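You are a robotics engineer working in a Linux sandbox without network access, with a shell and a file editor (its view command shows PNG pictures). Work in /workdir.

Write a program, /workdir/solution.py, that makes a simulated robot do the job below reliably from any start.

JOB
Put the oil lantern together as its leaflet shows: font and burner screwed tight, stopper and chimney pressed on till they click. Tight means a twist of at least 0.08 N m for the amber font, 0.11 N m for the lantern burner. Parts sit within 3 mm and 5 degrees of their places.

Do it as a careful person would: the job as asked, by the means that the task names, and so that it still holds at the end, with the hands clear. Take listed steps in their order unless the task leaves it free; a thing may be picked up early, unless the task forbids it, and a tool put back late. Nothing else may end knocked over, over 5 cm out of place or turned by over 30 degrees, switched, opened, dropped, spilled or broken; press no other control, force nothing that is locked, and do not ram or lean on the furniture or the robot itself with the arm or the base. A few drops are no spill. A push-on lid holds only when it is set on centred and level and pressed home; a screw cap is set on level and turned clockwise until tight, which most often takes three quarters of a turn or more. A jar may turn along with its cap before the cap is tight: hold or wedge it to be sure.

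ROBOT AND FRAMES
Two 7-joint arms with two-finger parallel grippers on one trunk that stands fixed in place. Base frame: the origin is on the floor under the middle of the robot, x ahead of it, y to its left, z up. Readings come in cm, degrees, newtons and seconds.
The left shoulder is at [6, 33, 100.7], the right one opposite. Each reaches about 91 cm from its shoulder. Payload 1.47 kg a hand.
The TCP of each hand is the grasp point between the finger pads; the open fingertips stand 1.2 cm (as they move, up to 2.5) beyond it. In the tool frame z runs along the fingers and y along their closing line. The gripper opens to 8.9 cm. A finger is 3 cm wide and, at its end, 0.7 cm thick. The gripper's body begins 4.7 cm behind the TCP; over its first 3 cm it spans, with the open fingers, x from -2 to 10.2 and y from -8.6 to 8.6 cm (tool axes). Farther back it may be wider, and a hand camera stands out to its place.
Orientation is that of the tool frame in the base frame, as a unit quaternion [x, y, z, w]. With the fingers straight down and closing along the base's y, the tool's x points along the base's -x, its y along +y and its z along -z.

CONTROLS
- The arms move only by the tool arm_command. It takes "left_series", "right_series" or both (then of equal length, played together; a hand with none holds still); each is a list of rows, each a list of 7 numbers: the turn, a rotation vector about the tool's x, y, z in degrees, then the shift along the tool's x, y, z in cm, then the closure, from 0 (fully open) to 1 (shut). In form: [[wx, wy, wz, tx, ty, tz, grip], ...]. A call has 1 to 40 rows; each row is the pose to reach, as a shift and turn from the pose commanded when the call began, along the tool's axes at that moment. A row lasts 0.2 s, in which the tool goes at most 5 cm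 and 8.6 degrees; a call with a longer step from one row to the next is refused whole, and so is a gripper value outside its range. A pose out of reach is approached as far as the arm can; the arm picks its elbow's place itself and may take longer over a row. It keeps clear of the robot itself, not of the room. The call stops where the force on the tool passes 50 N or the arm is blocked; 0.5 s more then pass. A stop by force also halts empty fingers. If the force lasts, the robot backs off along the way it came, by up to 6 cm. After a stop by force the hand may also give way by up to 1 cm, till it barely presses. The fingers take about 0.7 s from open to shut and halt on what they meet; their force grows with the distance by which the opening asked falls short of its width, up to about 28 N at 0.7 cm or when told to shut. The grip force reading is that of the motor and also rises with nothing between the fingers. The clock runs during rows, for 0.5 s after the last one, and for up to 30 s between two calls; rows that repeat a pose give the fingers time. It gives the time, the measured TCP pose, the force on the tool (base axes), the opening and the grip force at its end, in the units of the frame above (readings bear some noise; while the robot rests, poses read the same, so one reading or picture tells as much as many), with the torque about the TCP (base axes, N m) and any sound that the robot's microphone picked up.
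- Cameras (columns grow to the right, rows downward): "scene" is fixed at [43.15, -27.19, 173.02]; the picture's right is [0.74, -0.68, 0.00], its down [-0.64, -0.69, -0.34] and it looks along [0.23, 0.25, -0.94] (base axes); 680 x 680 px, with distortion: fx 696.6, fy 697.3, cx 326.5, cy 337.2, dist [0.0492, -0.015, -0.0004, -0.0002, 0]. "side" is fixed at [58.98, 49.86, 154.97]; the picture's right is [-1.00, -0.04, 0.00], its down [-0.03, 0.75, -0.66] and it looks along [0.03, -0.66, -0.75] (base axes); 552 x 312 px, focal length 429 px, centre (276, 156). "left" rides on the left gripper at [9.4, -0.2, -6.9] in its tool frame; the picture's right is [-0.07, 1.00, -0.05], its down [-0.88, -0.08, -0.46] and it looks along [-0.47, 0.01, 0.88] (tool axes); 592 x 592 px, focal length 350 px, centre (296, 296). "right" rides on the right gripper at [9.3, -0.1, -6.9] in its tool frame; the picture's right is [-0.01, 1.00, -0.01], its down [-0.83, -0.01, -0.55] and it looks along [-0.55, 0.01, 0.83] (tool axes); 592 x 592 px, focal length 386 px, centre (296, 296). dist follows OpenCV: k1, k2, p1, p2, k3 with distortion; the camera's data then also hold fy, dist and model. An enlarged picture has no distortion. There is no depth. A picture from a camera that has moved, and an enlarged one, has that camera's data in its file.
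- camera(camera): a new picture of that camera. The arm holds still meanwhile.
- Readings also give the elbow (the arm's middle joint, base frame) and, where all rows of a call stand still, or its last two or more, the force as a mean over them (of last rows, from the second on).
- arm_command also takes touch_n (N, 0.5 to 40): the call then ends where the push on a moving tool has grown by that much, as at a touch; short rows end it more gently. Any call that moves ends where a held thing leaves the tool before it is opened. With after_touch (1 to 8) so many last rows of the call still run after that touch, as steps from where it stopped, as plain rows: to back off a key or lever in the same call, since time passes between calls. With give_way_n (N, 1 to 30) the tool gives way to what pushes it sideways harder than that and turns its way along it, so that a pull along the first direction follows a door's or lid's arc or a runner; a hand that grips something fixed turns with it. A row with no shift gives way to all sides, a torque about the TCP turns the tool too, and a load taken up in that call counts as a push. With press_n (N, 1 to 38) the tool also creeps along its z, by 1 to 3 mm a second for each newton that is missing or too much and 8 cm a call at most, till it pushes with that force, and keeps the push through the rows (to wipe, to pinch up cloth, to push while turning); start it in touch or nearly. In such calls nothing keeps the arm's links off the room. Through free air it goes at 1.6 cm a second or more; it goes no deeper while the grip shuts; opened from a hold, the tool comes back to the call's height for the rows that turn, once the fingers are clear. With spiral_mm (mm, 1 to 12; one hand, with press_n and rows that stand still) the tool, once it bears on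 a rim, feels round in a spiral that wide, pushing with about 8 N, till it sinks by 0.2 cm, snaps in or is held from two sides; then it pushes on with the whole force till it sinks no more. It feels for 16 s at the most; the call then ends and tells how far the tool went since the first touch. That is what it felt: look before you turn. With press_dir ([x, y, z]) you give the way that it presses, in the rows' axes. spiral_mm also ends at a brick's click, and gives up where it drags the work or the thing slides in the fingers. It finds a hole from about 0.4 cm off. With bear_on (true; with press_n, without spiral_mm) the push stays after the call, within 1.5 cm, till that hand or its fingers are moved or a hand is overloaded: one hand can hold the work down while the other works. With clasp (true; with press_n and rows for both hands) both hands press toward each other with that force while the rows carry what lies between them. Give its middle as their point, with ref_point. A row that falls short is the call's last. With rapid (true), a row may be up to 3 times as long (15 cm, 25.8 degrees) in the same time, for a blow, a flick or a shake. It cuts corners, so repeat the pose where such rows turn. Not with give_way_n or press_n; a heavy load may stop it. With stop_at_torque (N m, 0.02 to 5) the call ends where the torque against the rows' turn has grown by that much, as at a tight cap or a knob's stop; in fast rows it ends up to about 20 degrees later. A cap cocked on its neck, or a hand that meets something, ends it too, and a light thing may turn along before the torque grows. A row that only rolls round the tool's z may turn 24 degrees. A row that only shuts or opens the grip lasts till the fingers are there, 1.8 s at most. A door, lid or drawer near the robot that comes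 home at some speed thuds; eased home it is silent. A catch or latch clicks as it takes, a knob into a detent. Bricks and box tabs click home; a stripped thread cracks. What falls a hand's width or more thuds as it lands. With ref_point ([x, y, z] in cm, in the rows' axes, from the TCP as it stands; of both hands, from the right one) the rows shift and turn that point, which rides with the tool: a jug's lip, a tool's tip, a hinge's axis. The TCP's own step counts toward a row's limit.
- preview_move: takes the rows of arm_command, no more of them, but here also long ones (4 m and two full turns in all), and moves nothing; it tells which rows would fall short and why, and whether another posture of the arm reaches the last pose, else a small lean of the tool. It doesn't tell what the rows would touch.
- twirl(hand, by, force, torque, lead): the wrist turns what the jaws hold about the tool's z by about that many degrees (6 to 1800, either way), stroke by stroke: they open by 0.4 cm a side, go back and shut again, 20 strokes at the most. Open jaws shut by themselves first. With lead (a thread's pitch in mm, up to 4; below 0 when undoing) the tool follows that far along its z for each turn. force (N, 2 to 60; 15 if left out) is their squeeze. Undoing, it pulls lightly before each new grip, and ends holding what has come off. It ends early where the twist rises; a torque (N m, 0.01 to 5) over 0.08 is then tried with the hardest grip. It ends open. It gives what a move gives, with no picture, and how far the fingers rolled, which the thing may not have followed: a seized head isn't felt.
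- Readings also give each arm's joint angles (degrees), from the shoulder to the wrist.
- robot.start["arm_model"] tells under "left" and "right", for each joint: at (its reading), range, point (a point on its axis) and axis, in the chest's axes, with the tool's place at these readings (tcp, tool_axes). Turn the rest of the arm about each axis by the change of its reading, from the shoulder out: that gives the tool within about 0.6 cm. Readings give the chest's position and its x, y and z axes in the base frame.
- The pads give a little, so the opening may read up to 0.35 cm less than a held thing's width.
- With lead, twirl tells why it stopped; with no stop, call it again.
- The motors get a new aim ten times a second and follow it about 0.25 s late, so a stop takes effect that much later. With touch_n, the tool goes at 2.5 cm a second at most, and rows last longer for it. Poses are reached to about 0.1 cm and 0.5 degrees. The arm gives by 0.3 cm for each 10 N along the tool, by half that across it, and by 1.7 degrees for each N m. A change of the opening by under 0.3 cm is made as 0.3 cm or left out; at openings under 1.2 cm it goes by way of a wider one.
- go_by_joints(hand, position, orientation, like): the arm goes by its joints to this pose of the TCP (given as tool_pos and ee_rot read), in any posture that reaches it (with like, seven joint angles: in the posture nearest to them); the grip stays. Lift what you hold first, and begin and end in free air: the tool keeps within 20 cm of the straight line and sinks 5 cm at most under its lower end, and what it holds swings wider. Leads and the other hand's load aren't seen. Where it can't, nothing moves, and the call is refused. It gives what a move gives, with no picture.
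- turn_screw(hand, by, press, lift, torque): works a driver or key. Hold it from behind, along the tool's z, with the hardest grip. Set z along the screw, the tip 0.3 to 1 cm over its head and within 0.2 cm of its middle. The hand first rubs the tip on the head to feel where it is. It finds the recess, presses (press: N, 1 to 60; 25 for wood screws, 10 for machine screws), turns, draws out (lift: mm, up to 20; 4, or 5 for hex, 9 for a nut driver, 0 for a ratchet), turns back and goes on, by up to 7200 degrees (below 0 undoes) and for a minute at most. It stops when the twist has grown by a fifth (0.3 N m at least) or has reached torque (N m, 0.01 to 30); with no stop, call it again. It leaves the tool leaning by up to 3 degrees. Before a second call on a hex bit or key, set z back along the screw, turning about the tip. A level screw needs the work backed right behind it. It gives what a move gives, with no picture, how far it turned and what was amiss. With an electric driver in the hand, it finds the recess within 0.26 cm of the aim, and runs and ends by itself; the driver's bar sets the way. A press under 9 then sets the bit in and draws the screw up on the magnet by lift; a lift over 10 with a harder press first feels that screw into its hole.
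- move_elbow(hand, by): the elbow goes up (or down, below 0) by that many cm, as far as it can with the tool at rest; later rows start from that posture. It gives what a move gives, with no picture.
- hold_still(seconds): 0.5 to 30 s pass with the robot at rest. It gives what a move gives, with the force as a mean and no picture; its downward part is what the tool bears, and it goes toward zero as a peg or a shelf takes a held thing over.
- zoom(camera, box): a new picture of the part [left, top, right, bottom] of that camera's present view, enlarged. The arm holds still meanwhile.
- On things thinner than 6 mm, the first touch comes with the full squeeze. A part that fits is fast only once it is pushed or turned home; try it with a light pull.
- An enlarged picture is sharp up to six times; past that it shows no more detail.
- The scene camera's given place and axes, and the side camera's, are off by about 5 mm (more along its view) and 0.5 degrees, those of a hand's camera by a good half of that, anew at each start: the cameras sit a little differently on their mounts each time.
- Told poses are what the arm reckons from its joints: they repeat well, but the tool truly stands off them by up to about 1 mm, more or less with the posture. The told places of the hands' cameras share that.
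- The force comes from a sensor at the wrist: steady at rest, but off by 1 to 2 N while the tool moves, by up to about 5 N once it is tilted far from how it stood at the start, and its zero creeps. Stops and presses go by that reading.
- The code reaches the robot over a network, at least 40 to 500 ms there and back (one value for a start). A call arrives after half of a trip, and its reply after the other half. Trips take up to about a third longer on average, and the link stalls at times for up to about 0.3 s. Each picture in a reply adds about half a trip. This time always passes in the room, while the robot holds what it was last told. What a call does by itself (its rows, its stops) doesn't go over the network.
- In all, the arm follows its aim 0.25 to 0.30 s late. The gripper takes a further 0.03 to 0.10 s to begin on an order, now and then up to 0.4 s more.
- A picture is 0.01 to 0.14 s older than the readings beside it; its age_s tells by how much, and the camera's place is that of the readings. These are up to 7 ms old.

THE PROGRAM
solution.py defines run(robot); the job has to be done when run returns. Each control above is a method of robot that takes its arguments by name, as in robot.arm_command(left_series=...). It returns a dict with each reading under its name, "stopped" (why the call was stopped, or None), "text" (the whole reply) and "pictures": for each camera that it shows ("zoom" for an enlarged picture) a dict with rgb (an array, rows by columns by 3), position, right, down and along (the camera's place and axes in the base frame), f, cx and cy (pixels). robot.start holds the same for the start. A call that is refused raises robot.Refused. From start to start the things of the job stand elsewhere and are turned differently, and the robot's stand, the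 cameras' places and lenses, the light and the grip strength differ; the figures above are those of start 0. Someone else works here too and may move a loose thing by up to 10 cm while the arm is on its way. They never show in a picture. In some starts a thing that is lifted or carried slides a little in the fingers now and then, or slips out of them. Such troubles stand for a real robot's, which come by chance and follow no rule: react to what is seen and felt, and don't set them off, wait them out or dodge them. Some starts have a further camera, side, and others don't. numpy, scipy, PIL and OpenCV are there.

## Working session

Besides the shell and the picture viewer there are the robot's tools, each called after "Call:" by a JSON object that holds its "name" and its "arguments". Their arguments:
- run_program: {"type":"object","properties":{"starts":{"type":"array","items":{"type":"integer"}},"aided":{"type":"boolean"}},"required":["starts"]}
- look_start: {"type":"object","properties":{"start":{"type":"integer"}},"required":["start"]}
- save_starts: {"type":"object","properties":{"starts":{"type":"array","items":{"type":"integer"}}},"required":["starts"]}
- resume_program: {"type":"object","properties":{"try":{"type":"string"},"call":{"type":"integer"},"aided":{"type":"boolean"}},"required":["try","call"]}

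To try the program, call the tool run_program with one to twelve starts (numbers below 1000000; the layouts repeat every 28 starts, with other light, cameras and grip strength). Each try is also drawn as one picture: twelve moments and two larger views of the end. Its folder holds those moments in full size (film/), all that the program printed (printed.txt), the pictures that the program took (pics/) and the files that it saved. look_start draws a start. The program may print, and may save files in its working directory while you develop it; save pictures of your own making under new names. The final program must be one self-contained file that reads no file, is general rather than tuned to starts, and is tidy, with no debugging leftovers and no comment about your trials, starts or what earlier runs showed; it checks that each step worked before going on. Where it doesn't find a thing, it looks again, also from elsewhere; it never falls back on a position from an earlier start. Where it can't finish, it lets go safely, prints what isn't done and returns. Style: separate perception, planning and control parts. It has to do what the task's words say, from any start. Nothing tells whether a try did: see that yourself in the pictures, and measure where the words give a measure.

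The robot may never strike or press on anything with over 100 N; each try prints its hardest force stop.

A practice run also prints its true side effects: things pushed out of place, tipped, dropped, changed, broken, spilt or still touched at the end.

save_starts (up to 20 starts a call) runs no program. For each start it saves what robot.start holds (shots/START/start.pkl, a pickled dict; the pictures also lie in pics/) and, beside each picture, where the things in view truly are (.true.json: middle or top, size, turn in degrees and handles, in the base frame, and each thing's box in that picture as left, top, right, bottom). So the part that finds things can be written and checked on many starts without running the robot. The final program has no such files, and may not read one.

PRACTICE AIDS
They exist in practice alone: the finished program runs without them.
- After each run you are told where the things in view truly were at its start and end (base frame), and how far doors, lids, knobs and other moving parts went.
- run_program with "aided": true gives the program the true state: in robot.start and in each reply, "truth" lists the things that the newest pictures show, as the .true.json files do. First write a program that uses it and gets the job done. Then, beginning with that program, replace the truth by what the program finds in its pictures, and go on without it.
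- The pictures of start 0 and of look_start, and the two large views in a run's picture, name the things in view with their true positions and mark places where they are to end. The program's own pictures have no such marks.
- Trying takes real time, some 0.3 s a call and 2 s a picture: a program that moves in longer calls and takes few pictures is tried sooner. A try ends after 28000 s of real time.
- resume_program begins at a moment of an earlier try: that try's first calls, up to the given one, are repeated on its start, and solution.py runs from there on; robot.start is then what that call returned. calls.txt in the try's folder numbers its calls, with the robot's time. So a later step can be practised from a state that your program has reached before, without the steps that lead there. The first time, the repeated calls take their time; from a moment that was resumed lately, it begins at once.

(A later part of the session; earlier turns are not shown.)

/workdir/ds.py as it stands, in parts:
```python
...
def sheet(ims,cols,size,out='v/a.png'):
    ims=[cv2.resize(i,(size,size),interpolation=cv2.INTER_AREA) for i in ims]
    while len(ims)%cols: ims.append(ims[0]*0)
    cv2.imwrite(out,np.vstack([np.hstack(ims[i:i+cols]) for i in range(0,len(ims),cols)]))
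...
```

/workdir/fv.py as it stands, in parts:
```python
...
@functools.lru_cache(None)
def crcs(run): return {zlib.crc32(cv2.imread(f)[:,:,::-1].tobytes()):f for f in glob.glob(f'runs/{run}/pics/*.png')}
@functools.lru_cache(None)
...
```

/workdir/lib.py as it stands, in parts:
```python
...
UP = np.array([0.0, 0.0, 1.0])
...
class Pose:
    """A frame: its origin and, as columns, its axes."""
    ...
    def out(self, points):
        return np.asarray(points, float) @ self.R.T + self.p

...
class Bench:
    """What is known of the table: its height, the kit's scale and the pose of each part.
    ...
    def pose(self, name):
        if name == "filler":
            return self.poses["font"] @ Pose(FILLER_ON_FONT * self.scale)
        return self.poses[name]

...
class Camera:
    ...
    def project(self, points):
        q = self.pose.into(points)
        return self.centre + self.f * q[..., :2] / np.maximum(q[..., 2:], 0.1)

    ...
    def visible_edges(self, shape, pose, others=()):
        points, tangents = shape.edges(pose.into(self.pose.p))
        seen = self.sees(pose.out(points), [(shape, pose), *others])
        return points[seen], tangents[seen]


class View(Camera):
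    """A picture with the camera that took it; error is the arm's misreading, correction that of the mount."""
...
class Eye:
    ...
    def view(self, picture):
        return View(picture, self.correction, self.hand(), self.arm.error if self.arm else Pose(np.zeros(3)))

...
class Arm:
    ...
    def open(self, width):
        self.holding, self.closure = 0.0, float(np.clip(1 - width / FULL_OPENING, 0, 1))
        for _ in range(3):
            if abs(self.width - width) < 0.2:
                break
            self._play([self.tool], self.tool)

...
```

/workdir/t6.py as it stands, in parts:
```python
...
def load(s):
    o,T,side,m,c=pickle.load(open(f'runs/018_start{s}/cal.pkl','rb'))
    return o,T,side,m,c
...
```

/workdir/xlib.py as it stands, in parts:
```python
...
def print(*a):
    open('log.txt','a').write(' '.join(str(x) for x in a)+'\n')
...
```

Call:
{"name": "run_program", "arguments": {"starts": [1,3,5,6,7,9,10,12,14,25,16,17], "aided": true}}

```text
start 1: the program ran to its end; ended at 469 s after 212 calls; force stops 0; side effects: none; picture: runs/025_start1/film.png
truly, at the start (base frame, cm): lantern foot middle [70.5, -16.9, 75.6], turned -107.0 degrees; shade ring middle [52.3, -17.2, 75.2], turned -75.0 degrees; round wick middle [53.5, -1.0, 75.5], turned -70.0 degrees; flame spreader middle [55.0, -4.3, 74.9], turned 8.0 degrees; opal shade middle [69.1, -31.0, 77.5], turned -107.0 degrees; amber font middle [75.5, 5.9, 76.9], turned -179.0 degrees; filler stopper middle [57.0, 10.4, 74.5], turned -157.0 degrees; lantern burner middle [55.9, 5.1, 76.4], turned -98.0 degrees; glass chimney middle [58.7, -33.2, 79.9], turned -159.0 degrees; burner holder middle [56.0, 3.0, 73.8], turned -98.0 degrees; red peg light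 middle [57.3, 16.8, 75.3], turned 175.0 degrees; yellow peg light middle [57.6, 20.1, 75.3], turned 175.0 degrees; blue peg light middle [60.9, 16.5, 75.3], turned 175.0 degrees; red peg light middle [61.2, 19.7, 75.3], turned 175.0 degrees; red peg light middle [57.9, 23.3, 75.3], turned 175.0 degrees; yellow peg light middle [61.5, 23.0, 75.3], turned 175.0 degrees
truly, at the end (base frame, cm):

start 3: the program ran to its end; ended at 471 s after 273 calls; force stops 0; side effects: none; picture: runs/025_start3/film.png
truly, at the start (base frame, cm): lantern foot middle [70.1, -11.6, 76.0], turned -71.0 degrees; shade ring middle [54.6, -12.3, 75.5], turned -109.0 degrees; round wick middle [58.7, 6.6, 75.9], turned 134.0 degrees; flame spreader middle [57.7, 2.2, 75.3], turned -1.0 degrees; opal shade middle [77.2, -31.3, 77.8], turned -98.0 degrees; amber font middle [74.2, 7.1, 77.2], turned 140.0 degrees; filler stopper middle [59.1, 16.2, 75.0], turned 16.0 degrees; lantern burner middle [58.2, 11.1, 76.7], turned -96.0 degrees; glass chimney middle [57.7, -26.5, 80.0], turned -177.0 degrees; burner holder middle [58.4, 9.2, 74.2], turned -96.0 degrees; blue peg light middle [56.6, 28.6, 75.9], turned 149.0 degrees; red peg light middle [53.2, 30.5, 75.9], turned 149.0 degrees; red peg light middle [58.4, 31.5, 75.9], turned 149.0 degrees; yellow peg light middle [55.0, 33.5, 75.9], turned 149.0 degrees; yellow peg light middle [60.1, 34.5, 75.9], turned 149.0 degrees; red peg light middle [56.8, 36.5, 75.9], turned 149.0 degrees
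truly, at the end (base frame, cm): lantern foot middle [67.8, -10.3, 76.0], turned -73.0 degrees; shade ring middle [59.3, -11.9, 75.5], turned -115.0 degrees; round wick middle [64.2, -3.8, 74.8], turned 136.0 degrees; flame spreader middle [60.6, -1.7, 74.9], turned -7.0 degrees; opal shade middle [76.8, -24.9, 77.8], turned -102.0 degrees; amber font middle [70.3, -17.7, 77.1], turned -158.0 degrees; filler stopper middle [76.9, 2.2, 74.4], turned 10.0 degrees; lantern burner middle [63.5, 7.4, 75.7], turned 172.0 degrees; glass chimney middle [64.0, -18.5, 80.0], turned -178.0 degrees; lantern leaflet middle [99.1, -16.4, 86.0], turned -90.0 degrees; burner holder middle [58.4, 9.2, 74.2], turned -96.0 degrees; red peg light middle [53.2, 30.5, 75.9], turned 149.0 degrees; yellow peg light middle [55.0, 33.5, 75.9], turned 149.0 degrees; red peg light middle [56.8, 36.5, 75.9], turned 149.0 degrees; blue peg light middle [58.6, 39.5, 75.9], turned 149.0 degrees

start 5: the program ran to its end; ended at 366 s after 241 calls; force stops 0; side effects: oil font broken; picture: runs/025_start5/film.png
truly, at the start (base frame, cm): lantern foot middle [68.9, -18.7, 77.2], turned -86.0 degrees; shade ring middle [53.7, -16.2, 76.7], turned -99.0 degrees; round wick middle [53.1, 1.4, 77.1], turned -68.0 degrees; flame spreader middle [53.6, -3.0, 76.5], turned -178.0 degrees; opal shade middle [70.0, 3.1, 79.1], turned -133.0 degrees; amber font middle [65.5, -38.0, 78.5], turned 156.0 degrees; filler stopper middle [55.1, 11.9, 76.1], turned 123.0 degrees; lantern burner middle [54.2, 6.6, 78.0], turned -119.0 degrees; glass chimney middle [55.9, -26.2, 81.5], turned 166.0 degrees; burner holder middle [54.4, 4.5, 75.3], turned -96.0 degrees; red peg light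 middle [63.6, 28.8, 76.9], turned -143.0 degrees; blue peg light middle [61.6, 31.5, 76.9], turned -143.0 degrees; yellow peg light middle [65.5, 26.2, 76.9], turned -143.0 degrees; yellow peg light middle [59.7, 34.1, 76.9], turned -143.0 degrees; red peg light middle [67.5, 23.5, 76.9], turned -143.0 degrees; peg holder middle [65.1, 29.9, 75.5], turned -53.0 degrees
truly, at the end (base frame, cm): lantern foot middle [68.9, -18.7, 77.2], turned -86.0 degrees; shade ring middle [58.4, -15.4, 77.3], turned -113.0 degrees; round wick middle [58.1, -2.7, 75.7], turned -96.0 degrees; flame spreader middle [59.0, -8.4, 76.1], turned 173.0 degrees; opal shade middle [70.4, -6.8, 79.1], turned -135.0 degrees; amber font middle [-918.2, -635.7, -5996.4], turned -87.0 degrees; filler stopper middle [60.7, 8.3, 75.6], turned 168.0 degrees; lantern burner middle [62.0, -10.9, 77.1], turned -125.0 degrees; glass chimney middle [53.6, -30.9, 77.1], turned 127.0 degrees; burner holder middle [54.4, 4.5, 75.3], turned -96.0 degrees; red peg light middle [67.5, 23.5, 76.9], turned -143.0 degrees; lantern leaflet middle [92.9, -14.2, 89.0], turned -91.0 degrees; yellow peg light middle [65.5, 26.2, 76.9], turned -143.0 degrees; blue peg light middle [70.5, 25.7, 76.9], turned -143.0 degrees; red peg light middle [68.5, 28.4, 76.9], turned -143.0 degrees; red peg light middle [63.6, 28.8, 76.9], turned -143.0 degrees

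start 6: the program ran to its end; ended at 450 s after 268 calls; force stops 0; side effects: oil shade broken; picture: runs/025_start6/film.png
truly, at the start (base frame, cm): lantern foot middle [73.1, -7.6, 76.0], turned -77.0 degrees; shade ring middle [58.9, -10.9, 75.6], turned -107.0 degrees; round wick middle [55.6, 4.2, 75.9], turned -143.0 degrees; flame spreader middle [55.8, -0.5, 75.4], turned 36.0 degrees; opal shade middle [72.3, -28.7, 77.9], turned -90.0 degrees; amber font middle [76.8, 10.6, 77.3], turned 144.0 degrees; filler stopper middle [56.5, 14.1, 75.0], turned 14.0 degrees; lantern burner middle [55.9, 8.8, 76.8], turned -93.0 degrees; glass chimney middle [61.2, -22.4, 80.3], turned 152.0 degrees; burner holder middle [56.2, 6.8, 74.2], turned -93.0 degrees; red peg light middle [59.2, 23.1, 76.0], turned 129.0 degrees; blue peg light middle [61.7, 19.9, 76.0], turned 129.0 degrees; yellow peg light middle [62.0, 25.4, 76.0], turned 129.0 degrees; red peg light middle [64.5, 22.2, 76.0], turned 129.0 degrees; red peg light middle [64.8, 27.7, 76.0], turned 129.0 degrees; yellow peg light middle [67.3, 24.5, 76.0], turned 129.0 degrees
truly, at the end (base frame, cm): lantern foot middle [69.9, -16.0, 76.0], turned -91.0 degrees; shade ring middle [55.9, -29.3, 75.6], turned 103.0 degrees; round wick middle [59.8, -1.9, 74.9], turned -139.0 degrees; flame spreader middle [59.9, -5.0, 75.0], turned 45.0 degrees; opal shade middle [-1070.3, -687.7, -6002.3], turned 126.0 degrees; amber font middle [69.9, -16.0, 81.6], turned 60.0 degrees; filler stopper middle [66.6, -5.9, 74.4], turned 53.0 degrees; lantern burner middle [63.1, -5.9, 75.8], turned -7.0 degrees; glass chimney middle [62.9, -21.1, 80.3], turned 149.0 degrees

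start 7: the program ran to its end; ended at 577 s after 278 calls; force stops 0; side effects: none; picture: runs/025_start7/film.png
truly, at the start (base frame, cm): lantern foot middle [73.9, -12.5, 76.8], turned -86.0 degrees; shade ring middle [56.2, -13.3, 76.4], turned -72.0 degrees; round wick middle [57.3, 4.9, 76.7], turned -74.0 degrees; flame spreader middle [57.1, 0.5, 76.1], turned -152.0 degrees; opal shade middle [67.3, -32.3, 78.7], turned -77.0 degrees; amber font middle [74.3, 5.0, 78.1], turned 128.0 degrees; filler stopper middle [58.6, 15.0, 75.8], turned -20.0 degrees; lantern burner middle [57.7, 9.7, 77.6], turned -96.0 degrees; glass chimney middle [51.6, -25.1, 81.0], turned -162.0 degrees; burner holder middle [57.9, 7.8, 75.0], turned -96.0 degrees; red peg light middle [62.1, 24.7, 76.8], turned -158.0 degrees; yellow peg light middle [60.7, 28.1, 76.8], turned -158.0 degrees; blue peg light middle [65.8, 26.2, 76.8], turned -158.0 degrees; red peg light middle [59.4, 31.4, 76.8], turned -158.0 degrees; red peg light middle [64.5, 29.6, 76.8], turned -158.0 degrees; blue peg light middle [58.1, 34.8, 76.8], turned -158.0 degrees
truly, at the end (base frame, cm): lantern foot middle [69.1, -13.7, 76.8], turned -86.0 degrees; shade ring middle [50.4, -13.9, 76.4], turned -71.0 degrees; round wick middle [61.8, 1.3, 75.4], turned -95.0 degrees; flame spreader middle [64.0, -7.5, 75.8], turned -154.0 degrees; opal shade middle [68.2, -27.1, 78.7], turned -76.0 degrees; amber font middle [69.1, -13.7, 82.3], turned 70.0 degrees; filler stopper middle [70.2, -10.9, 84.9], turned 11.0 degrees; lantern burner middle [61.0, -3.3, 76.5], turned -56.0 degrees; glass chimney middle [58.7, -21.2, 81.0], turned -154.0 degrees; burner holder middle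 [57.9, 7.8, 75.0], turned -96.0 degrees; yellow peg light middle [56.7, 38.1, 76.8], turned -158.0 degrees; lantern leaflet middle [102.3, -6.9, 88.3], turned -92.0 degrees; top star middle [57.1, 54.2, 77.8], turned -70.0 degrees; blue peg light middle [58.1, 34.8, 76.8], turned -158.0 degrees

start 9: the program ran to its end; ended at 517 s after 272 calls; force stops 0; side effects: oil chimney broken; picture: runs/025_start9/film.png
truly, at the start (base frame, cm): lantern foot middle [74.6, -14.9, 76.2], turned -114.0 degrees; shade ring middle [57.8, -11.8, 75.8], turned -94.0 degrees; round wick middle [59.5, 5.5, 76.1], turned -168.0 degrees; flame spreader middle [58.3, 1.8, 75.6], turned -16.0 degrees; opal shade middle [74.2, -30.2, 78.2], turned -97.0 degrees; amber font middle [75.6, 7.9, 77.5], turned -175.0 degrees; filler stopper middle [59.8, 16.5, 75.2], turned -92.0 degrees; lantern burner middle [58.8, 11.2, 77.0], turned -96.0 degrees; glass chimney middle [59.5, -30.3, 80.6], turned 174.0 degrees; burner holder middle [59.0, 9.1, 74.4], turned -96.0 degrees; red peg light middle [56.1, 28.1, 75.9], turned 180.0 degrees; blue peg light middle [59.7, 28.0, 75.9], turned 180.0 degrees; yellow peg light middle [56.1, 31.3, 75.9], turned 180.0 degrees; red peg light middle [59.7, 31.2, 75.9], turned 180.0 degrees; red peg light middle [56.1, 34.5, 75.9], turned 180.0 degrees; yellow peg light middle [59.7, 34.4, 75.9], turned 180.0 degrees
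truly, at the end (base frame, cm): lantern foot middle [69.8, -15.9, 76.2], turned -115.0 degrees; shade ring middle [54.0, -18.2, 75.8], turned -69.0 degrees; round wick middle [64.8, -4.5, 74.8], turned -106.0 degrees; flame spreader middle [63.7, -8.2, 74.5], turned -48.0 degrees; opal shade middle [72.5, -26.1, 78.2], turned -98.0 degrees; amber font middle [69.8, -15.9, 81.8], turned 90.0 degrees; filler stopper middle [61.8, -1.8, 74.6], turned 141.0 degrees; lantern burner middle [64.7, -0.8, 76.4], turned -125.0 degrees; lantern leaflet middle [97.9, -10.5, 86.2], turned -79.0 degrees; burner holder middle [59.0, 9.1, 74.4], turned -96.0 degrees; yellow peg light middle [56.2, 40.9, 75.9], turned 180.0 degrees; blue peg light middle [56.1, 37.7, 75.9], turned 180.0 degrees; red peg light middle [56.1, 34.5, 75.9], turned 180.0 degrees; yellow peg light middle [56.1, 31.3, 75.9], turned 180.0 degrees; red peg light middle [56.1, 28.1, 75.9], turned 180.0 degrees

start 10: the program ran to its end; ended at 404 s after 245 calls; force stops 0; side effects: oil chimney broken; picture: runs/025_start10/film.png
truly, at the start (base frame, cm): lantern foot middle [74.5, -4.5, 77.1], turned -110.0 degrees; shade ring middle [58.7, -8.7, 76.6], turned -87.0 degrees; round wick middle [57.3, 9.2, 77.0], turned 44.0 degrees; flame spreader middle [57.1, 6.2, 76.4], turned -135.0 degrees; opal shade middle [76.2, -24.8, 79.0], turned -89.0 degrees; amber font middle [71.1, 9.0, 78.4], turned 154.0 degrees; filler stopper middle [55.1, 21.0, 76.0], turned -142.0 degrees; lantern burner middle [55.4, 15.5, 77.9], turned -82.0 degrees; glass chimney middle [59.6, -21.6, 81.4], turned -175.0 degrees; burner holder middle [56.1, 13.6, 75.2], turned -82.0 degrees; red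 peg light middle [60.1, 32.4, 76.8], turned -158.0 degrees; yellow peg light middle [58.8, 35.5, 76.8], turned -158.0 degrees; red peg light middle [57.5, 38.6, 76.8], turned -158.0 degrees; blue peg light middle [63.6, 33.8, 76.8], turned -158.0 degrees; red peg light middle [62.3, 37.0, 76.8], turned -158.0 degrees; blue peg light middle [56.2, 41.8, 76.8], turned -158.0 degrees
truly, at the end (base frame, cm): lantern foot middle [69.4, -14.2, 77.1], turned -111.0 degrees; shade ring middle [76.9, -22.6, 76.6], turned 139.0 degrees; round wick middle [55.6, 13.0, 77.0], turned 37.0 degrees; flame spreader middle [62.1, -2.2, 76.0], turned -139.0 degrees; opal shade middle [87.9, -32.3, 79.4], turned -176.0 degrees; amber font middle [69.4, -14.2, 82.7], turned 69.0 degrees; filler stopper middle [65.7, -4.3, 75.4], turned -153.0 degrees; lantern burner middle [81.8, 8.9, 76.9], turned 99.0 degrees; glass chimney middle [-891.6, -803.0, -6003.1], turned 134.0 degrees; lantern leaflet middle [98.8, -8.9, 88.4], turned -76.0 degrees; yellow peg light middle [55.0, 44.9, 76.8], turned -158.0 degrees; blue peg light middle [56.2, 41.8, 76.8], turned -158.0 degrees; red peg light middle [57.5, 38.6, 76.8], turned -158.0 degrees; red peg light middle [58.4, 46.3, 76.8], turned -158.0 degrees; yellow peg light middle [58.8, 35.5, 76.8], turned -158.0 degrees; blue peg light middle [59.7, 43.2, 76.8], turned -158.0 degrees

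start 12: the program ran to its end; ended at 472 s after 265 calls; force stops 0; side effects: none; picture: runs/025_start12/film.png
truly, at the start (base frame, cm): lantern foot middle [73.1, -24.3, 76.4], turned -94.0 degrees; shade ring middle [56.9, -18.7, 76.0], turned -112.0 degrees; round wick middle [61.5, -6.0, 76.3], turned 126.0 degrees; flame spreader middle [62.5, -10.1, 75.8], turned 124.0 degrees; opal shade middle [72.4, 3.7, 78.3], turned -100.0 degrees; amber font middle [68.3, -39.4, 77.6], turned 164.0 degrees; filler stopper middle [57.2, 2.9, 75.4], turned -14.0 degrees; lantern burner middle [58.8, -2.0, 77.2], turned -68.0 degrees; glass chimney middle [53.9, -32.6, 80.5], turned -153.0 degrees; burner holder middle [59.8, -3.6, 74.7], turned -68.0 degrees; red peg light middle [62.8, 25.3, 76.3], turned -137.0 degrees; yellow peg light middle [65.1, 22.8, 76.3], turned -137.0 degrees; blue peg light middle [60.5, 27.8, 76.3], turned -137.0 degrees; red peg light middle [67.3, 20.4, 76.3], turned -137.0 degrees; yellow peg light middle [58.3, 30.3, 76.3], turned -137.0 degrees; peg holder middle [64.2, 26.6, 74.9], turned -47.0 degrees
truly, at the end (base frame, cm): lantern foot middle [71.3, -24.3, 76.4], turned -93.0 degrees; shade ring middle [71.3, -24.3, 86.7], turned -140.0 degrees; round wick middle [66.8, -15.3, 75.3], turned 128.0 degrees; flame spreader middle [64.6, -17.3, 74.8], turned 143.0 degrees; opal shade middle [72.2, -5.4, 78.3], turned -99.0 degrees; amber font middle [71.3, -24.3, 81.7], turned 100.0 degrees; filler stopper middle [65.3, -14.1, 74.9], turned 22.0 degrees; lantern burner middle [71.0, -24.6, 87.3], turned -47.0 degrees; glass chimney middle [71.7, -42.4, 76.5], turned 101.0 degrees; burner holder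 middle [59.8, -3.6, 74.7], turned -68.0 degrees; red peg light middle [67.3, 20.4, 76.3], turned -137.0 degrees; yellow peg light middle [65.1, 22.8, 76.3], turned -137.0 degrees; blue peg light middle [70.1, 22.9, 76.3], turned -137.0 degrees; red peg light middle [62.8, 25.3, 76.3], turned -137.0 degrees; red peg light middle [67.8, 25.4, 76.3], turned -137.0 degrees; peg holder middle [64.2, 26.6, 74.9], turned -47.0 degrees

start 14: the program ran to its end; ended at 437 s after 259 calls; force stops 0; side effects: none; picture: runs/025_start14/film.png
truly, at the start (base frame, cm): lantern foot middle [70.4, -6.0, 77.2], turned -87.0 degrees; shade ring middle [55.0, -5.4, 76.7], turned -84.0 degrees; round wick middle [58.1, 9.7, 77.1], turned 62.0 degrees; flame spreader middle [56.2, 6.4, 76.5], turned -144.0 degrees; opal shade middle [77.3, -22.2, 79.0], turned -35.0 degrees; amber font middle [71.9, 11.8, 78.4], turned 156.0 degrees; filler stopper middle [61.3, 19.8, 76.1], turned -124.0 degrees; lantern burner middle [59.1, 14.7, 77.9], turned -77.0 degrees; glass chimney middle [61.5, -16.2, 81.3], turned 165.0 degrees; red peg light middle [51.5, 25.9, 77.2], turned 172.0 degrees; yellow peg light middle [52.0, 29.6, 77.2], turned 172.0 degrees; blue peg light middle [55.6, 25.4, 77.2], turned 172.0 degrees; red peg light middle [56.1, 29.0, 77.2], turned 172.0 degrees; red peg light middle [52.5, 33.2, 77.2], turned 172.0 degrees; burner holder middle [58.7, 13.1, 75.4], turned -111.0 degrees; yellow peg light middle [56.6, 32.7, 77.2], turned 172.0 degrees
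truly, at the end (base frame, cm): lantern foot middle [66.9, -7.2, 77.2], turned -88.0 degrees; shade ring middle [66.9, -7.2, 87.8], turned -96.0 degrees; round wick middle [60.1, 5.1, 76.1], turned 52.0 degrees; flame spreader middle [58.7, 2.9, 76.1], turned -158.0 degrees; opal shade middle [73.8, -23.6, 79.0], turned -95.0 degrees; amber font middle [66.9, -7.2, 82.7], turned 69.0 degrees; filler stopper middle [62.2, 10.3, 75.5], turned -121.0 degrees; lantern burner middle [66.8, -7.5, 88.5], turned -14.0 degrees; glass chimney middle [59.4, -26.6, 77.0], turned 164.0 degrees; lantern leaflet middle [99.8, -6.3, 88.7], turned -86.0 degrees; burner holder middle [58.7, 13.1, 75.4], turned -111.0 degrees; yellow peg light middle [53.5, 40.5, 77.2], turned 172.0 degrees; blue peg light middle [53.0, 36.9, 77.2], turned 172.0 degrees; red peg light middle [52.5, 33.2, 77.2], turned 172.0 degrees; yellow peg light middle [52.0, 29.6, 77.2], turned 172.0 degrees; red peg light middle [51.5, 25.9, 77.2], turned 172.0 degrees

start 25: the program ran to its end; ended at 474 s after 285 calls; force stops 0; side effects: none; picture: runs/025_start25/film.png
truly, at the start (base frame, cm): lantern foot middle [72.6, -21.9, 76.7], turned -59.0 degrees; shade ring middle [55.1, -14.2, 76.2], turned -87.0 degrees; round wick middle [53.7, 1.4, 76.6], turned 6.0 degrees; flame spreader middle [55.5, -3.4, 76.0], turned -27.0 degrees; opal shade middle [72.8, 1.7, 78.6], turned -102.0 degrees; amber font middle [73.8, -37.1, 77.9], turned 94.0 degrees; filler stopper middle [54.2, 11.5, 75.6], turned 26.0 degrees; lantern burner middle [54.3, 6.0, 77.4], turned -85.0 degrees; glass chimney middle [63.4, -37.6, 81.0], turned -179.0 degrees; burner holder middle [54.8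, 4.0, 74.8], turned -85.0 degrees; red peg light middle [65.2, 15.7, 76.4], turned -169.0 degrees; yellow peg light middle [64.5, 19.1, 76.4], turned -169.0 degrees; red peg light middle [63.9, 22.5, 76.4], turned -169.0 degrees; blue peg light middle [63.2, 25.9, 76.4], turned -169.0 degrees; yellow peg light middle [62.5, 29.3, 76.4], turned -169.0 degrees; blue peg light middle [69.0, 16.5, 76.4], turned -169.0 degrees
truly, at the end (base frame, cm): lantern foot middle [71.1, -21.8, 76.7], turned -61.0 degrees; shade ring middle [71.1, -21.8, 87.6], turned -153.0 degrees; round wick middle [63.1, -8.4, 75.2], turned 15.0 degrees; flame spreader middle [61.6, -17.4, 74.9], turned 155.0 degrees; opal shade middle [69.8, -2.8, 78.9], turned 131.0 degrees; amber font middle [71.1, -21.8, 82.3], turned 39.0 degrees; filler stopper middle [58.7, 2.7, 75.1], turned 20.0 degrees; lantern burner middle [71.2, -21.4, 88.3], turned 165.0 degrees; glass chimney middle [63.1, -36.3, 76.7], turned 150.0 degrees; burner holder middle [54.8, 4.0, 74.8], turned -85.0 degrees; red peg light middle [65.2, 15.7, 76.4], turned -169.0 degrees; yellow peg light middle [64.5, 19.1, 76.4], turned -169.0 degrees; blue peg light middle [69.0, 16.5, 76.4], turned -169.0 degrees; red peg light middle [63.9, 22.5, 76.4], turned -169.0 degrees; red peg light middle [68.3, 19.9, 76.4], turned -169.0 degrees; blue peg light middle [63.2, 25.9, 76.4], turned -169.0 degrees

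start 16: the program ran to its end; ended at 576 s after 289 calls; force stops 0; side effects: oil shade broken; picture: runs/025_start16/film.png
truly, at the start (base frame, cm): lantern foot middle [74.1, -18.2, 77.0], turned -141.0 degrees; shade ring middle [56.9, -15.7, 76.6], turned -97.0 degrees; round wick middle [60.9, 0.5, 76.9], turned -155.0 degrees; flame spreader middle [61.8, -3.1, 76.4], turned -146.0 degrees; opal shade middle [67.4, -35.2, 78.8], turned -66.0 degrees; amber font middle [78.9, 2.6, 78.2], turned 174.0 degrees; filler stopper middle [58.3, 10.4, 76.0], turned 29.0 degrees; lantern burner middle [59.2, 5.4, 77.7], turned -75.0 degrees; glass chimney middle [56.1, -35.6, 81.1], turned 173.0 degrees; top star middle [61.1, 50.5, 78.2], turned -105.0 degrees; bulb holder middle [61.9, 53.4, 75.5], turned -105.0 degrees
truly, at the end (base frame, cm): lantern foot middle [70.4, -18.7, 77.0], turned -140.0 degrees; shade ring middle [70.4, -18.7, 87.2], turned -172.0 degrees; round wick middle [62.9, -18.3, 75.6], turned 44.0 degrees; flame spreader middle [70.4, -18.8, 90.4], turned -147.0 degrees; opal shade middle [-1138.5, -583.5, -5999.5], turned -49.0 degrees; amber font middle [70.4, -18.7, 82.3], turned 32.0 degrees; filler stopper middle [61.5, 2.9, 76.6], turned 28.0 degrees; lantern burner middle [70.6, -18.4, 87.8], turned 144.0 degrees; glass chimney middle [60.1, -26.8, 77.1], turned -10.0 degrees; burner holder middle [60.1, 3.7, 75.3], turned -75.0 degrees; red peg light middle [63.9, 17.6, 77.0], turned 167.0 degrees; blue peg light middle [67.8, 16.7, 77.0], turned 167.0 degrees; yellow peg light middle [64.8, 21.0, 77.0], turned 167.0 degrees; red peg light middle [68.6, 20.1, 77.0], turned 167.0 degrees; red peg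 light middle [65.6, 24.4, 77.0], turned 167.0 degrees; yellow peg light middle [69.4, 23.5, 77.0], turned 167.0 degrees

start 17: the program ran to its end; ended at 465 s after 261 calls; force stops 0; side effects: none; picture: runs/025_start17/film.png
truly, at the start (base frame, cm): lantern foot middle [73.5, -17.9, 76.3], turned -116.0 degrees; shade ring middle [57.6, -17.2, 75.9], turned -113.0 degrees; round wick middle [56.5, -5.3, 76.2], turned 116.0 degrees; flame spreader middle [53.7, -7.2, 75.7], turned -88.0 degrees; opal shade middle [78.1, 1.3, 78.1], turned -121.0 degrees; amber font middle [72.5, -32.9, 77.5], turned 124.0 degrees; filler stopper middle [62.7, 3.5, 75.3], turned -109.0 degrees; lantern burner middle [59.1, -0.2, 77.0], turned -140.0 degrees; glass chimney middle [54.7, -29.8, 80.4], turned -154.0 degrees; burner holder middle [58.2, -1.8, 74.6], turned -130.0 degrees; yellow peg light middle [60.0, 24.2, 76.3], turned -144.0 degrees; blue peg light middle [62.1, 21.4, 76.3], turned -144.0 degrees; red peg light middle [64.1, 18.5, 76.3], turned -144.0 degrees; yellow peg light middle [66.2, 15.6, 76.3], turned -144.0 degrees; red peg light middle [63.2, 26.5, 76.3], turned -144.0 degrees; red peg light middle [68.2, 12.8, 76.3], turned -144.0 degrees
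truly, at the end (base frame, cm): lantern foot middle [70.6, -18.6, 76.3], turned -117.0 degrees; shade ring middle [70.6, -18.6, 86.4], turned -157.0 degrees; round wick middle [66.1, -24.0, 74.9], turned -157.0 degrees; flame spreader middle [70.5, -18.7, 89.8], turned -116.0 degrees; opal shade middle [59.8, -18.9, 78.1], turned -141.0 degrees; amber font middle [70.6, -18.6, 81.5], turned 24.0 degrees; filler stopper middle [65.2, -0.9, 74.8], turned 4.0 degrees; lantern burner middle [70.9, -18.4, 87.0], turned 121.0 degrees; glass chimney middle [69.6, -22.6, 92.8], turned -161.0 degrees; burner holder middle [58.2, -1.8, 74.6], turned -130.0 degrees; red peg light middle [68.2, 12.8, 76.3], turned -144.0 degrees; yellow peg light middle [66.2, 15.6, 76.3], turned -144.0 degrees; red peg light middle [64.1, 18.5, 76.3], turned -144.0 degrees; blue peg light middle [71.4, 15.1, 76.3], turned -144.0 degrees; red peg light middle [69.4, 17.9, 76.3], turned -144.0 degrees; blue peg light middle [62.1, 21.4, 76.3], turned -144.0 degrees
```

```bash
cd /workdir; grep -H '^DROP\|!! exp\|CRASH' runs/025*/log.txt | sed 's/runs.025_start//; s/.log.txt:/ /; s/DROP //; s/  */ /g; s/\(\.[0-9]\)[0-9]/\1/g; s/ foot.*//' | sort -k3,3 -k2,2 | cut -c1-100
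```

```text
1 A.6 burner from [59.7 -8.4 2.5] to None tilt None
3 A.8 burner from [62.1 2.9 2.4] to [63.5 7.4 1.9] tilt 65
5 A1 burner from [62.7 -7.8 1.5] to [ 60.8 -10.8 2.1] tilt 65
6 B.7 burner from [62.0 -1.7 1.4] to [63.1 -5.9 2.0] tilt 66
7 B1 burner from [63.0 -0.6 1.8] to [61. -3.3 1.9] tilt 65
9 B1 burner from [63.1 0.9 2.5] to [64.7 -0.8 2.5] tilt 65
10 C.8 burner from [65.7 -6.2 16.6] to [81.8 8.9 2.2] tilt 65
12 C1 burner from [ 71.3 -24.3 15.6] to [ 71. -24.6 13.1] tilt 0
14 C1 burner from [67.0 -7.2 16.1] to [66.8 -7.5 13.6] tilt 0
1 A.6 chimney from [ 59.7 -29.9 5.0] to None tilt None
3 A.8 chimney from [ 64.0 -18.3 2.6] to [ 64.2 -18.6 6.2] tilt 0
5 A1 chimney from [ 63.2 -22.0 3.2] to [ 53.6 -30.9 2.3] tilt 97
6 B.7 chimney from [ 62.9 -21.1 7.7] to [ 62.9 -21.1 6.5] tilt 0
7 B1 chimney from [ 58.6 -20.6 1.0] to [ 58.7 -21.2 6.4] tilt 0
9 B1 chimney from [ 63.7 -24.5 2.9] to [ -962.7 -694.4 -6073.7] tilt 88
10 C.8 chimney from [ 61.1 -20.4 14.0] to [ -891.6 -803. -6077.7] tilt 124
12 C1 chimney from [ 60.1 -29.6 5.7] to [ 71.7 -42.4 2.3] tilt 97
14 C1 chimney from [ 62.1 -15.1 16.2] to [ 59.4 -26.6 2.1] tilt 99
25 D.7 chimney from [ 67.6 -28.6 16.6 ] to [ 63.1 -36.3 2.4] tilt 97
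16 D1 chimney from [ 70.5 -18.7 16.9] to [ 70.5 -18.8 19.4] tilt 0
17 D1 chimney from [ 70.6 -18.7 16.9] to [ 70.6 -18.6 19.4] tilt 0
10 !! exp the wick is not where it was
1 A.6 font from [ 72.5 -12.9 5.9] to [76.5 12.2 3.7] tilt 52
3 A.8 font from [ 70.8 -15.4 5.8] to [ 73. -23.6 3.3] tilt 138
5 A1 font from [ 68.9 -21.8 6.1] to [ -918.2 -635.7 -6071.1] tilt 39
1 A.6 ring from [ 54.7 -18.1 3.4] to None tilt None
3 A.8 ring from [ 59.9 -12.3 3.5] to [ 59.3 -12. 1.7] tilt 0
5 A1 ring from [ 57.2 -16.8 5.3] to [ 58.7 -16.1 2.4] tilt 15
6 B.7 ring from [ 62.9 -15.4 12.7 ] to [ 55.9 -29.3 1.8] tilt 0
7 B1 ring from [ 65.2 -15.1 13.6] to [ 50.4 -13.9 1.8] tilt 180
9 B1 ring from [ 66.7 -18.5 13.8 ] to [ 54. -18.2 1.9] tilt 180
1 A.6 shade from [ 66.2 -26.3 6.1 ] to None tilt None
3 A.8 shade from [ 74.1 -24.2 1.2] to [ 76.8 -24.9 4.0] tilt 0
5 A1 shade from [69.5 -7.8 2.8] to [70.4 -6.8 4.3] tilt 0
6 B.7 shade from [ 71.4 -24.2 12.8] to [-1070.3 -687.7 -6076.0] tilt 119
7 B1 shade from [ 68.0 -24.6 10.2] to [ 68.2 -27.1 4.1] tilt 0
9 B1 shade from [ 72.8 -25.8 10.8] to [ 72.5 -26.1 4.3] tilt 0
10 C.8 shade from [ 75.4 -22.5 16.8] to [ 87.9 -32.3 4.7] tilt 124
12 C1 shade from [71.9 -5.0 1.0] to [72.2 -5.4 4.1] tilt 0
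14 C1 shade from [ 74.2 -17.8 13.8] to [ 73.8 -23.6 4.1] tilt 0
25 D.7 shade from [ 66.5 -13.2 16.7] to [64.5 4.2 4.7] tilt 124
16 D1 shade from [ 66.6 -19.5 17.2] to [-1138.5 -583.5 -6074.3] tilt 94
17 D1 shade from [ 59.7 -20.3 15.8] to [ 59.8 -18.9 3.9] tilt 0
1 A.6 spreader from [ 62.4 -10.4 1.3] to [ 62.7 -10.7 1.2] tilt 0
3 A.8 spreader from [60.6 -1.6 2.4] to [60.6 -1.7 1.1] tilt 0
5 A1 spreader from [58.9 -8.4 1.9] to [59. -8.4 1.3] tilt 0
6 B.7 spreader from [59.9 -5. 1.4] to [59.9 -5. 1.2] tilt 0
7 B1 spreader from [63.6 -7.2 7.9] to [64. -7.5 1.2] tilt 0
9 B1 spreader from [64.7 -8.2 5.5] to [63.7 -8.2 0.6] tilt 81
10 C.8 spreader from [62.1 -2.1 5.7] to [62.1 -2.2 1.3] tilt 0
12 C1 spreader from [ 65.7 -15.4 11.2] to [ 64.6 -17.3 0.6] tilt 81
14 C1 spreader from [58.5 3.4 7.0] to [58.7 2.9 1.2] tilt 0
25 D.7 spreader from [ 65.4 -14.9 15.3] to [ 65.7 -14.8 0.6] tilt 81
16 D1 spreader from [ 70.5 -18.7 16.9] to [ 70.5 -18.8 15.5] tilt 0
17 D1 spreader from [ 70.6 -18.7 16.9] to [ 70.6 -18.6 15.5] tilt 0
1 A.6 stopper from [60.2 -5.6 1.8] to None tilt None
3 A.8 stopper from [63.1 4.2 1.7] to [64.1 1.3 0.6] tilt 90
5 A1 stopper from [57.9 5.5 6.6] to [60.7 8.3 0.8] tilt 180
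6 B.7 stopper from [68.0 -6.8 5.7] to [66.6 -5.9 0.6] tilt 90
7 B1 stopper from [ 70.2 -10.8 13. ] to [ 70.2 -10.9 10.3] tilt 0
9 B1 stopper from [ 69.8 -12.8 13.1] to [61.8 -1.8 0.7] tilt 90
10 C.8 stopper from [63.7 -0.3 6.6] to [65.7 -4.3 0.7] tilt 90
12 C1 stopper from [ 65.1 -12.3 7.2 ] to [ 65.3 -14.1 0.7] tilt 90
14 C1 stopper from [63.3 9.6 1.7] to [62.2 10.3 0.6] tilt 90
25 D.7 stopper from [59.9 0.1 2.5] to [58.7 2.7 0.8] tilt 180
16 D1 stopper from [61.3 3.1 2.5] to [61.5 2.9 1.7] tilt 0
17 D1 stopper from [66.5 -7.0 9.8] to [65.2 -0.9 0.6] tilt 90
1 A.6 wick from [59.1 -6.4 3.1] to [59.4 -6.5 1.1] tilt 0
3 A.8 wick from [64.2 -3.6 2.0] to [64.2 -3.8 1.0] tilt 0
5 A1 wick from [56.1 -2.4 4.4 ] to [58.1 -2.7 0.9] tilt 90
6 B.7 wick from [59.8 -1.8 3.1] to [59.9 -1.8 1.1] tilt 0
7 B1 wick from [60.1 0.4 4.3] to [61.8 0.2 0.8] tilt 90
9 B1 wick from [63.2 -2.5 2. ] to [64.7 -3.7 0.9] tilt 90
12 C1 wick from [ 66.2 -14.8 10.7 ] to [ 66.2 -14.8 1.1] tilt 0
14 C1 wick from [60.9 4.0 9.7 ] to [60.2 5.1 1.2] tilt 67
25 D.7 wick from [ 64.6 -14.1 15.5] to [63.4 -8.5 0.9] tilt 90
16 D1 wick from [ 69.6 -19.0 16.9] to [ 64.2 -22.3 0.7] tilt 90
17 D1 wick from [ 69.6 -18.9 17.0] to [ 66.1 -24. 0.7] tilt 90
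```

```bash
cd /workdir && cat > dd.py <<'E'
"""drops dataset: items() -> list of dict(id,name,truth,bench,view(tag))"""
import glob,pickle,zlib,functools
from lib import *
from ds import sheet
@functools.lru_cache(None)
def crcs(d):
    try: return pickle.load(open(d+'/crcs.pkl','rb'))
    except Exception:
        c={zlib.crc32(cv2.imread(f)[:,:,::-1].tobytes()):f for f in glob.glob(d+'/pics/*.png')}; pickle.dump(c,open(d+'/crcs.pkl','wb')); return c
def mkview(d,f):
    R=f['cam'][1]; rgb=cv2.imdecode(f['jpg'],1) if f.get('jpg') is not None else cv2.imread(crcs(d)[f['crc']])[:,:,::-1].copy()
    return View(dict(rgb=rgb,position=f['cam'][0],right=R[:,0],down=R[:,1],along=R[:,2],f=f['f'],cx=f['c'][0]+.5,cy=f['c'][1]+.5),Pose(np.zeros(3)),f['hand'] and (Pose(*f['hand'][0]),f['hand'][1]))
def mkbench(it):
    b=Bench(it['scale'],Pose(it['level']*UP)); b.poses={k:Pose(*p) for k,p in it['poses'].items()}; b.lantern=list(it['lantern']); b.holder=Pose(*it['holder']); b.border=it['border']; return b
def items(pat='025*'):
    o=[]
    for f in sorted(glob.glob(f'runs/{pat}/drops.pkl')):
        d=f[:-10]
        for it in pickle.load(open(f,'rb')):
            it['id']=d.split('start')[1]+it['name']; it['view']=lambda tag,d=d,it=it: mkview(d,it['views'][tag]); o.append(it)
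    return o
def drawp(v,shape,pose,text='',others=()):
    im=v.rgb[:,:,::-1].copy()
    if pose is not None:
        for u in v.project(pose.out(v.visible_edges(shape,pose,others)[0])): cv2.circle(im,tuple(int(x) for x in np.round(u*16)),20,(255,0,255),-1,cv2.LINE_AA,4)
    cv2.putText(im,text,(5,32),0,1.1,(0,255,0),2); return im
E
python3 - <<'E'
from dd import *
I={i['id']:i for i in items()}; print(len(I))
ims=[drawp(I[k]['view'](t),None,None,k+' '+t) for k in '3burner 7burner 5chimney 12chimney 1font 3stopper 5stopper 5wick 9spreader 25shade'.split() for t in ('zoom','l','r')]
sheet(ims,6,300)
E
```

```text
67
```

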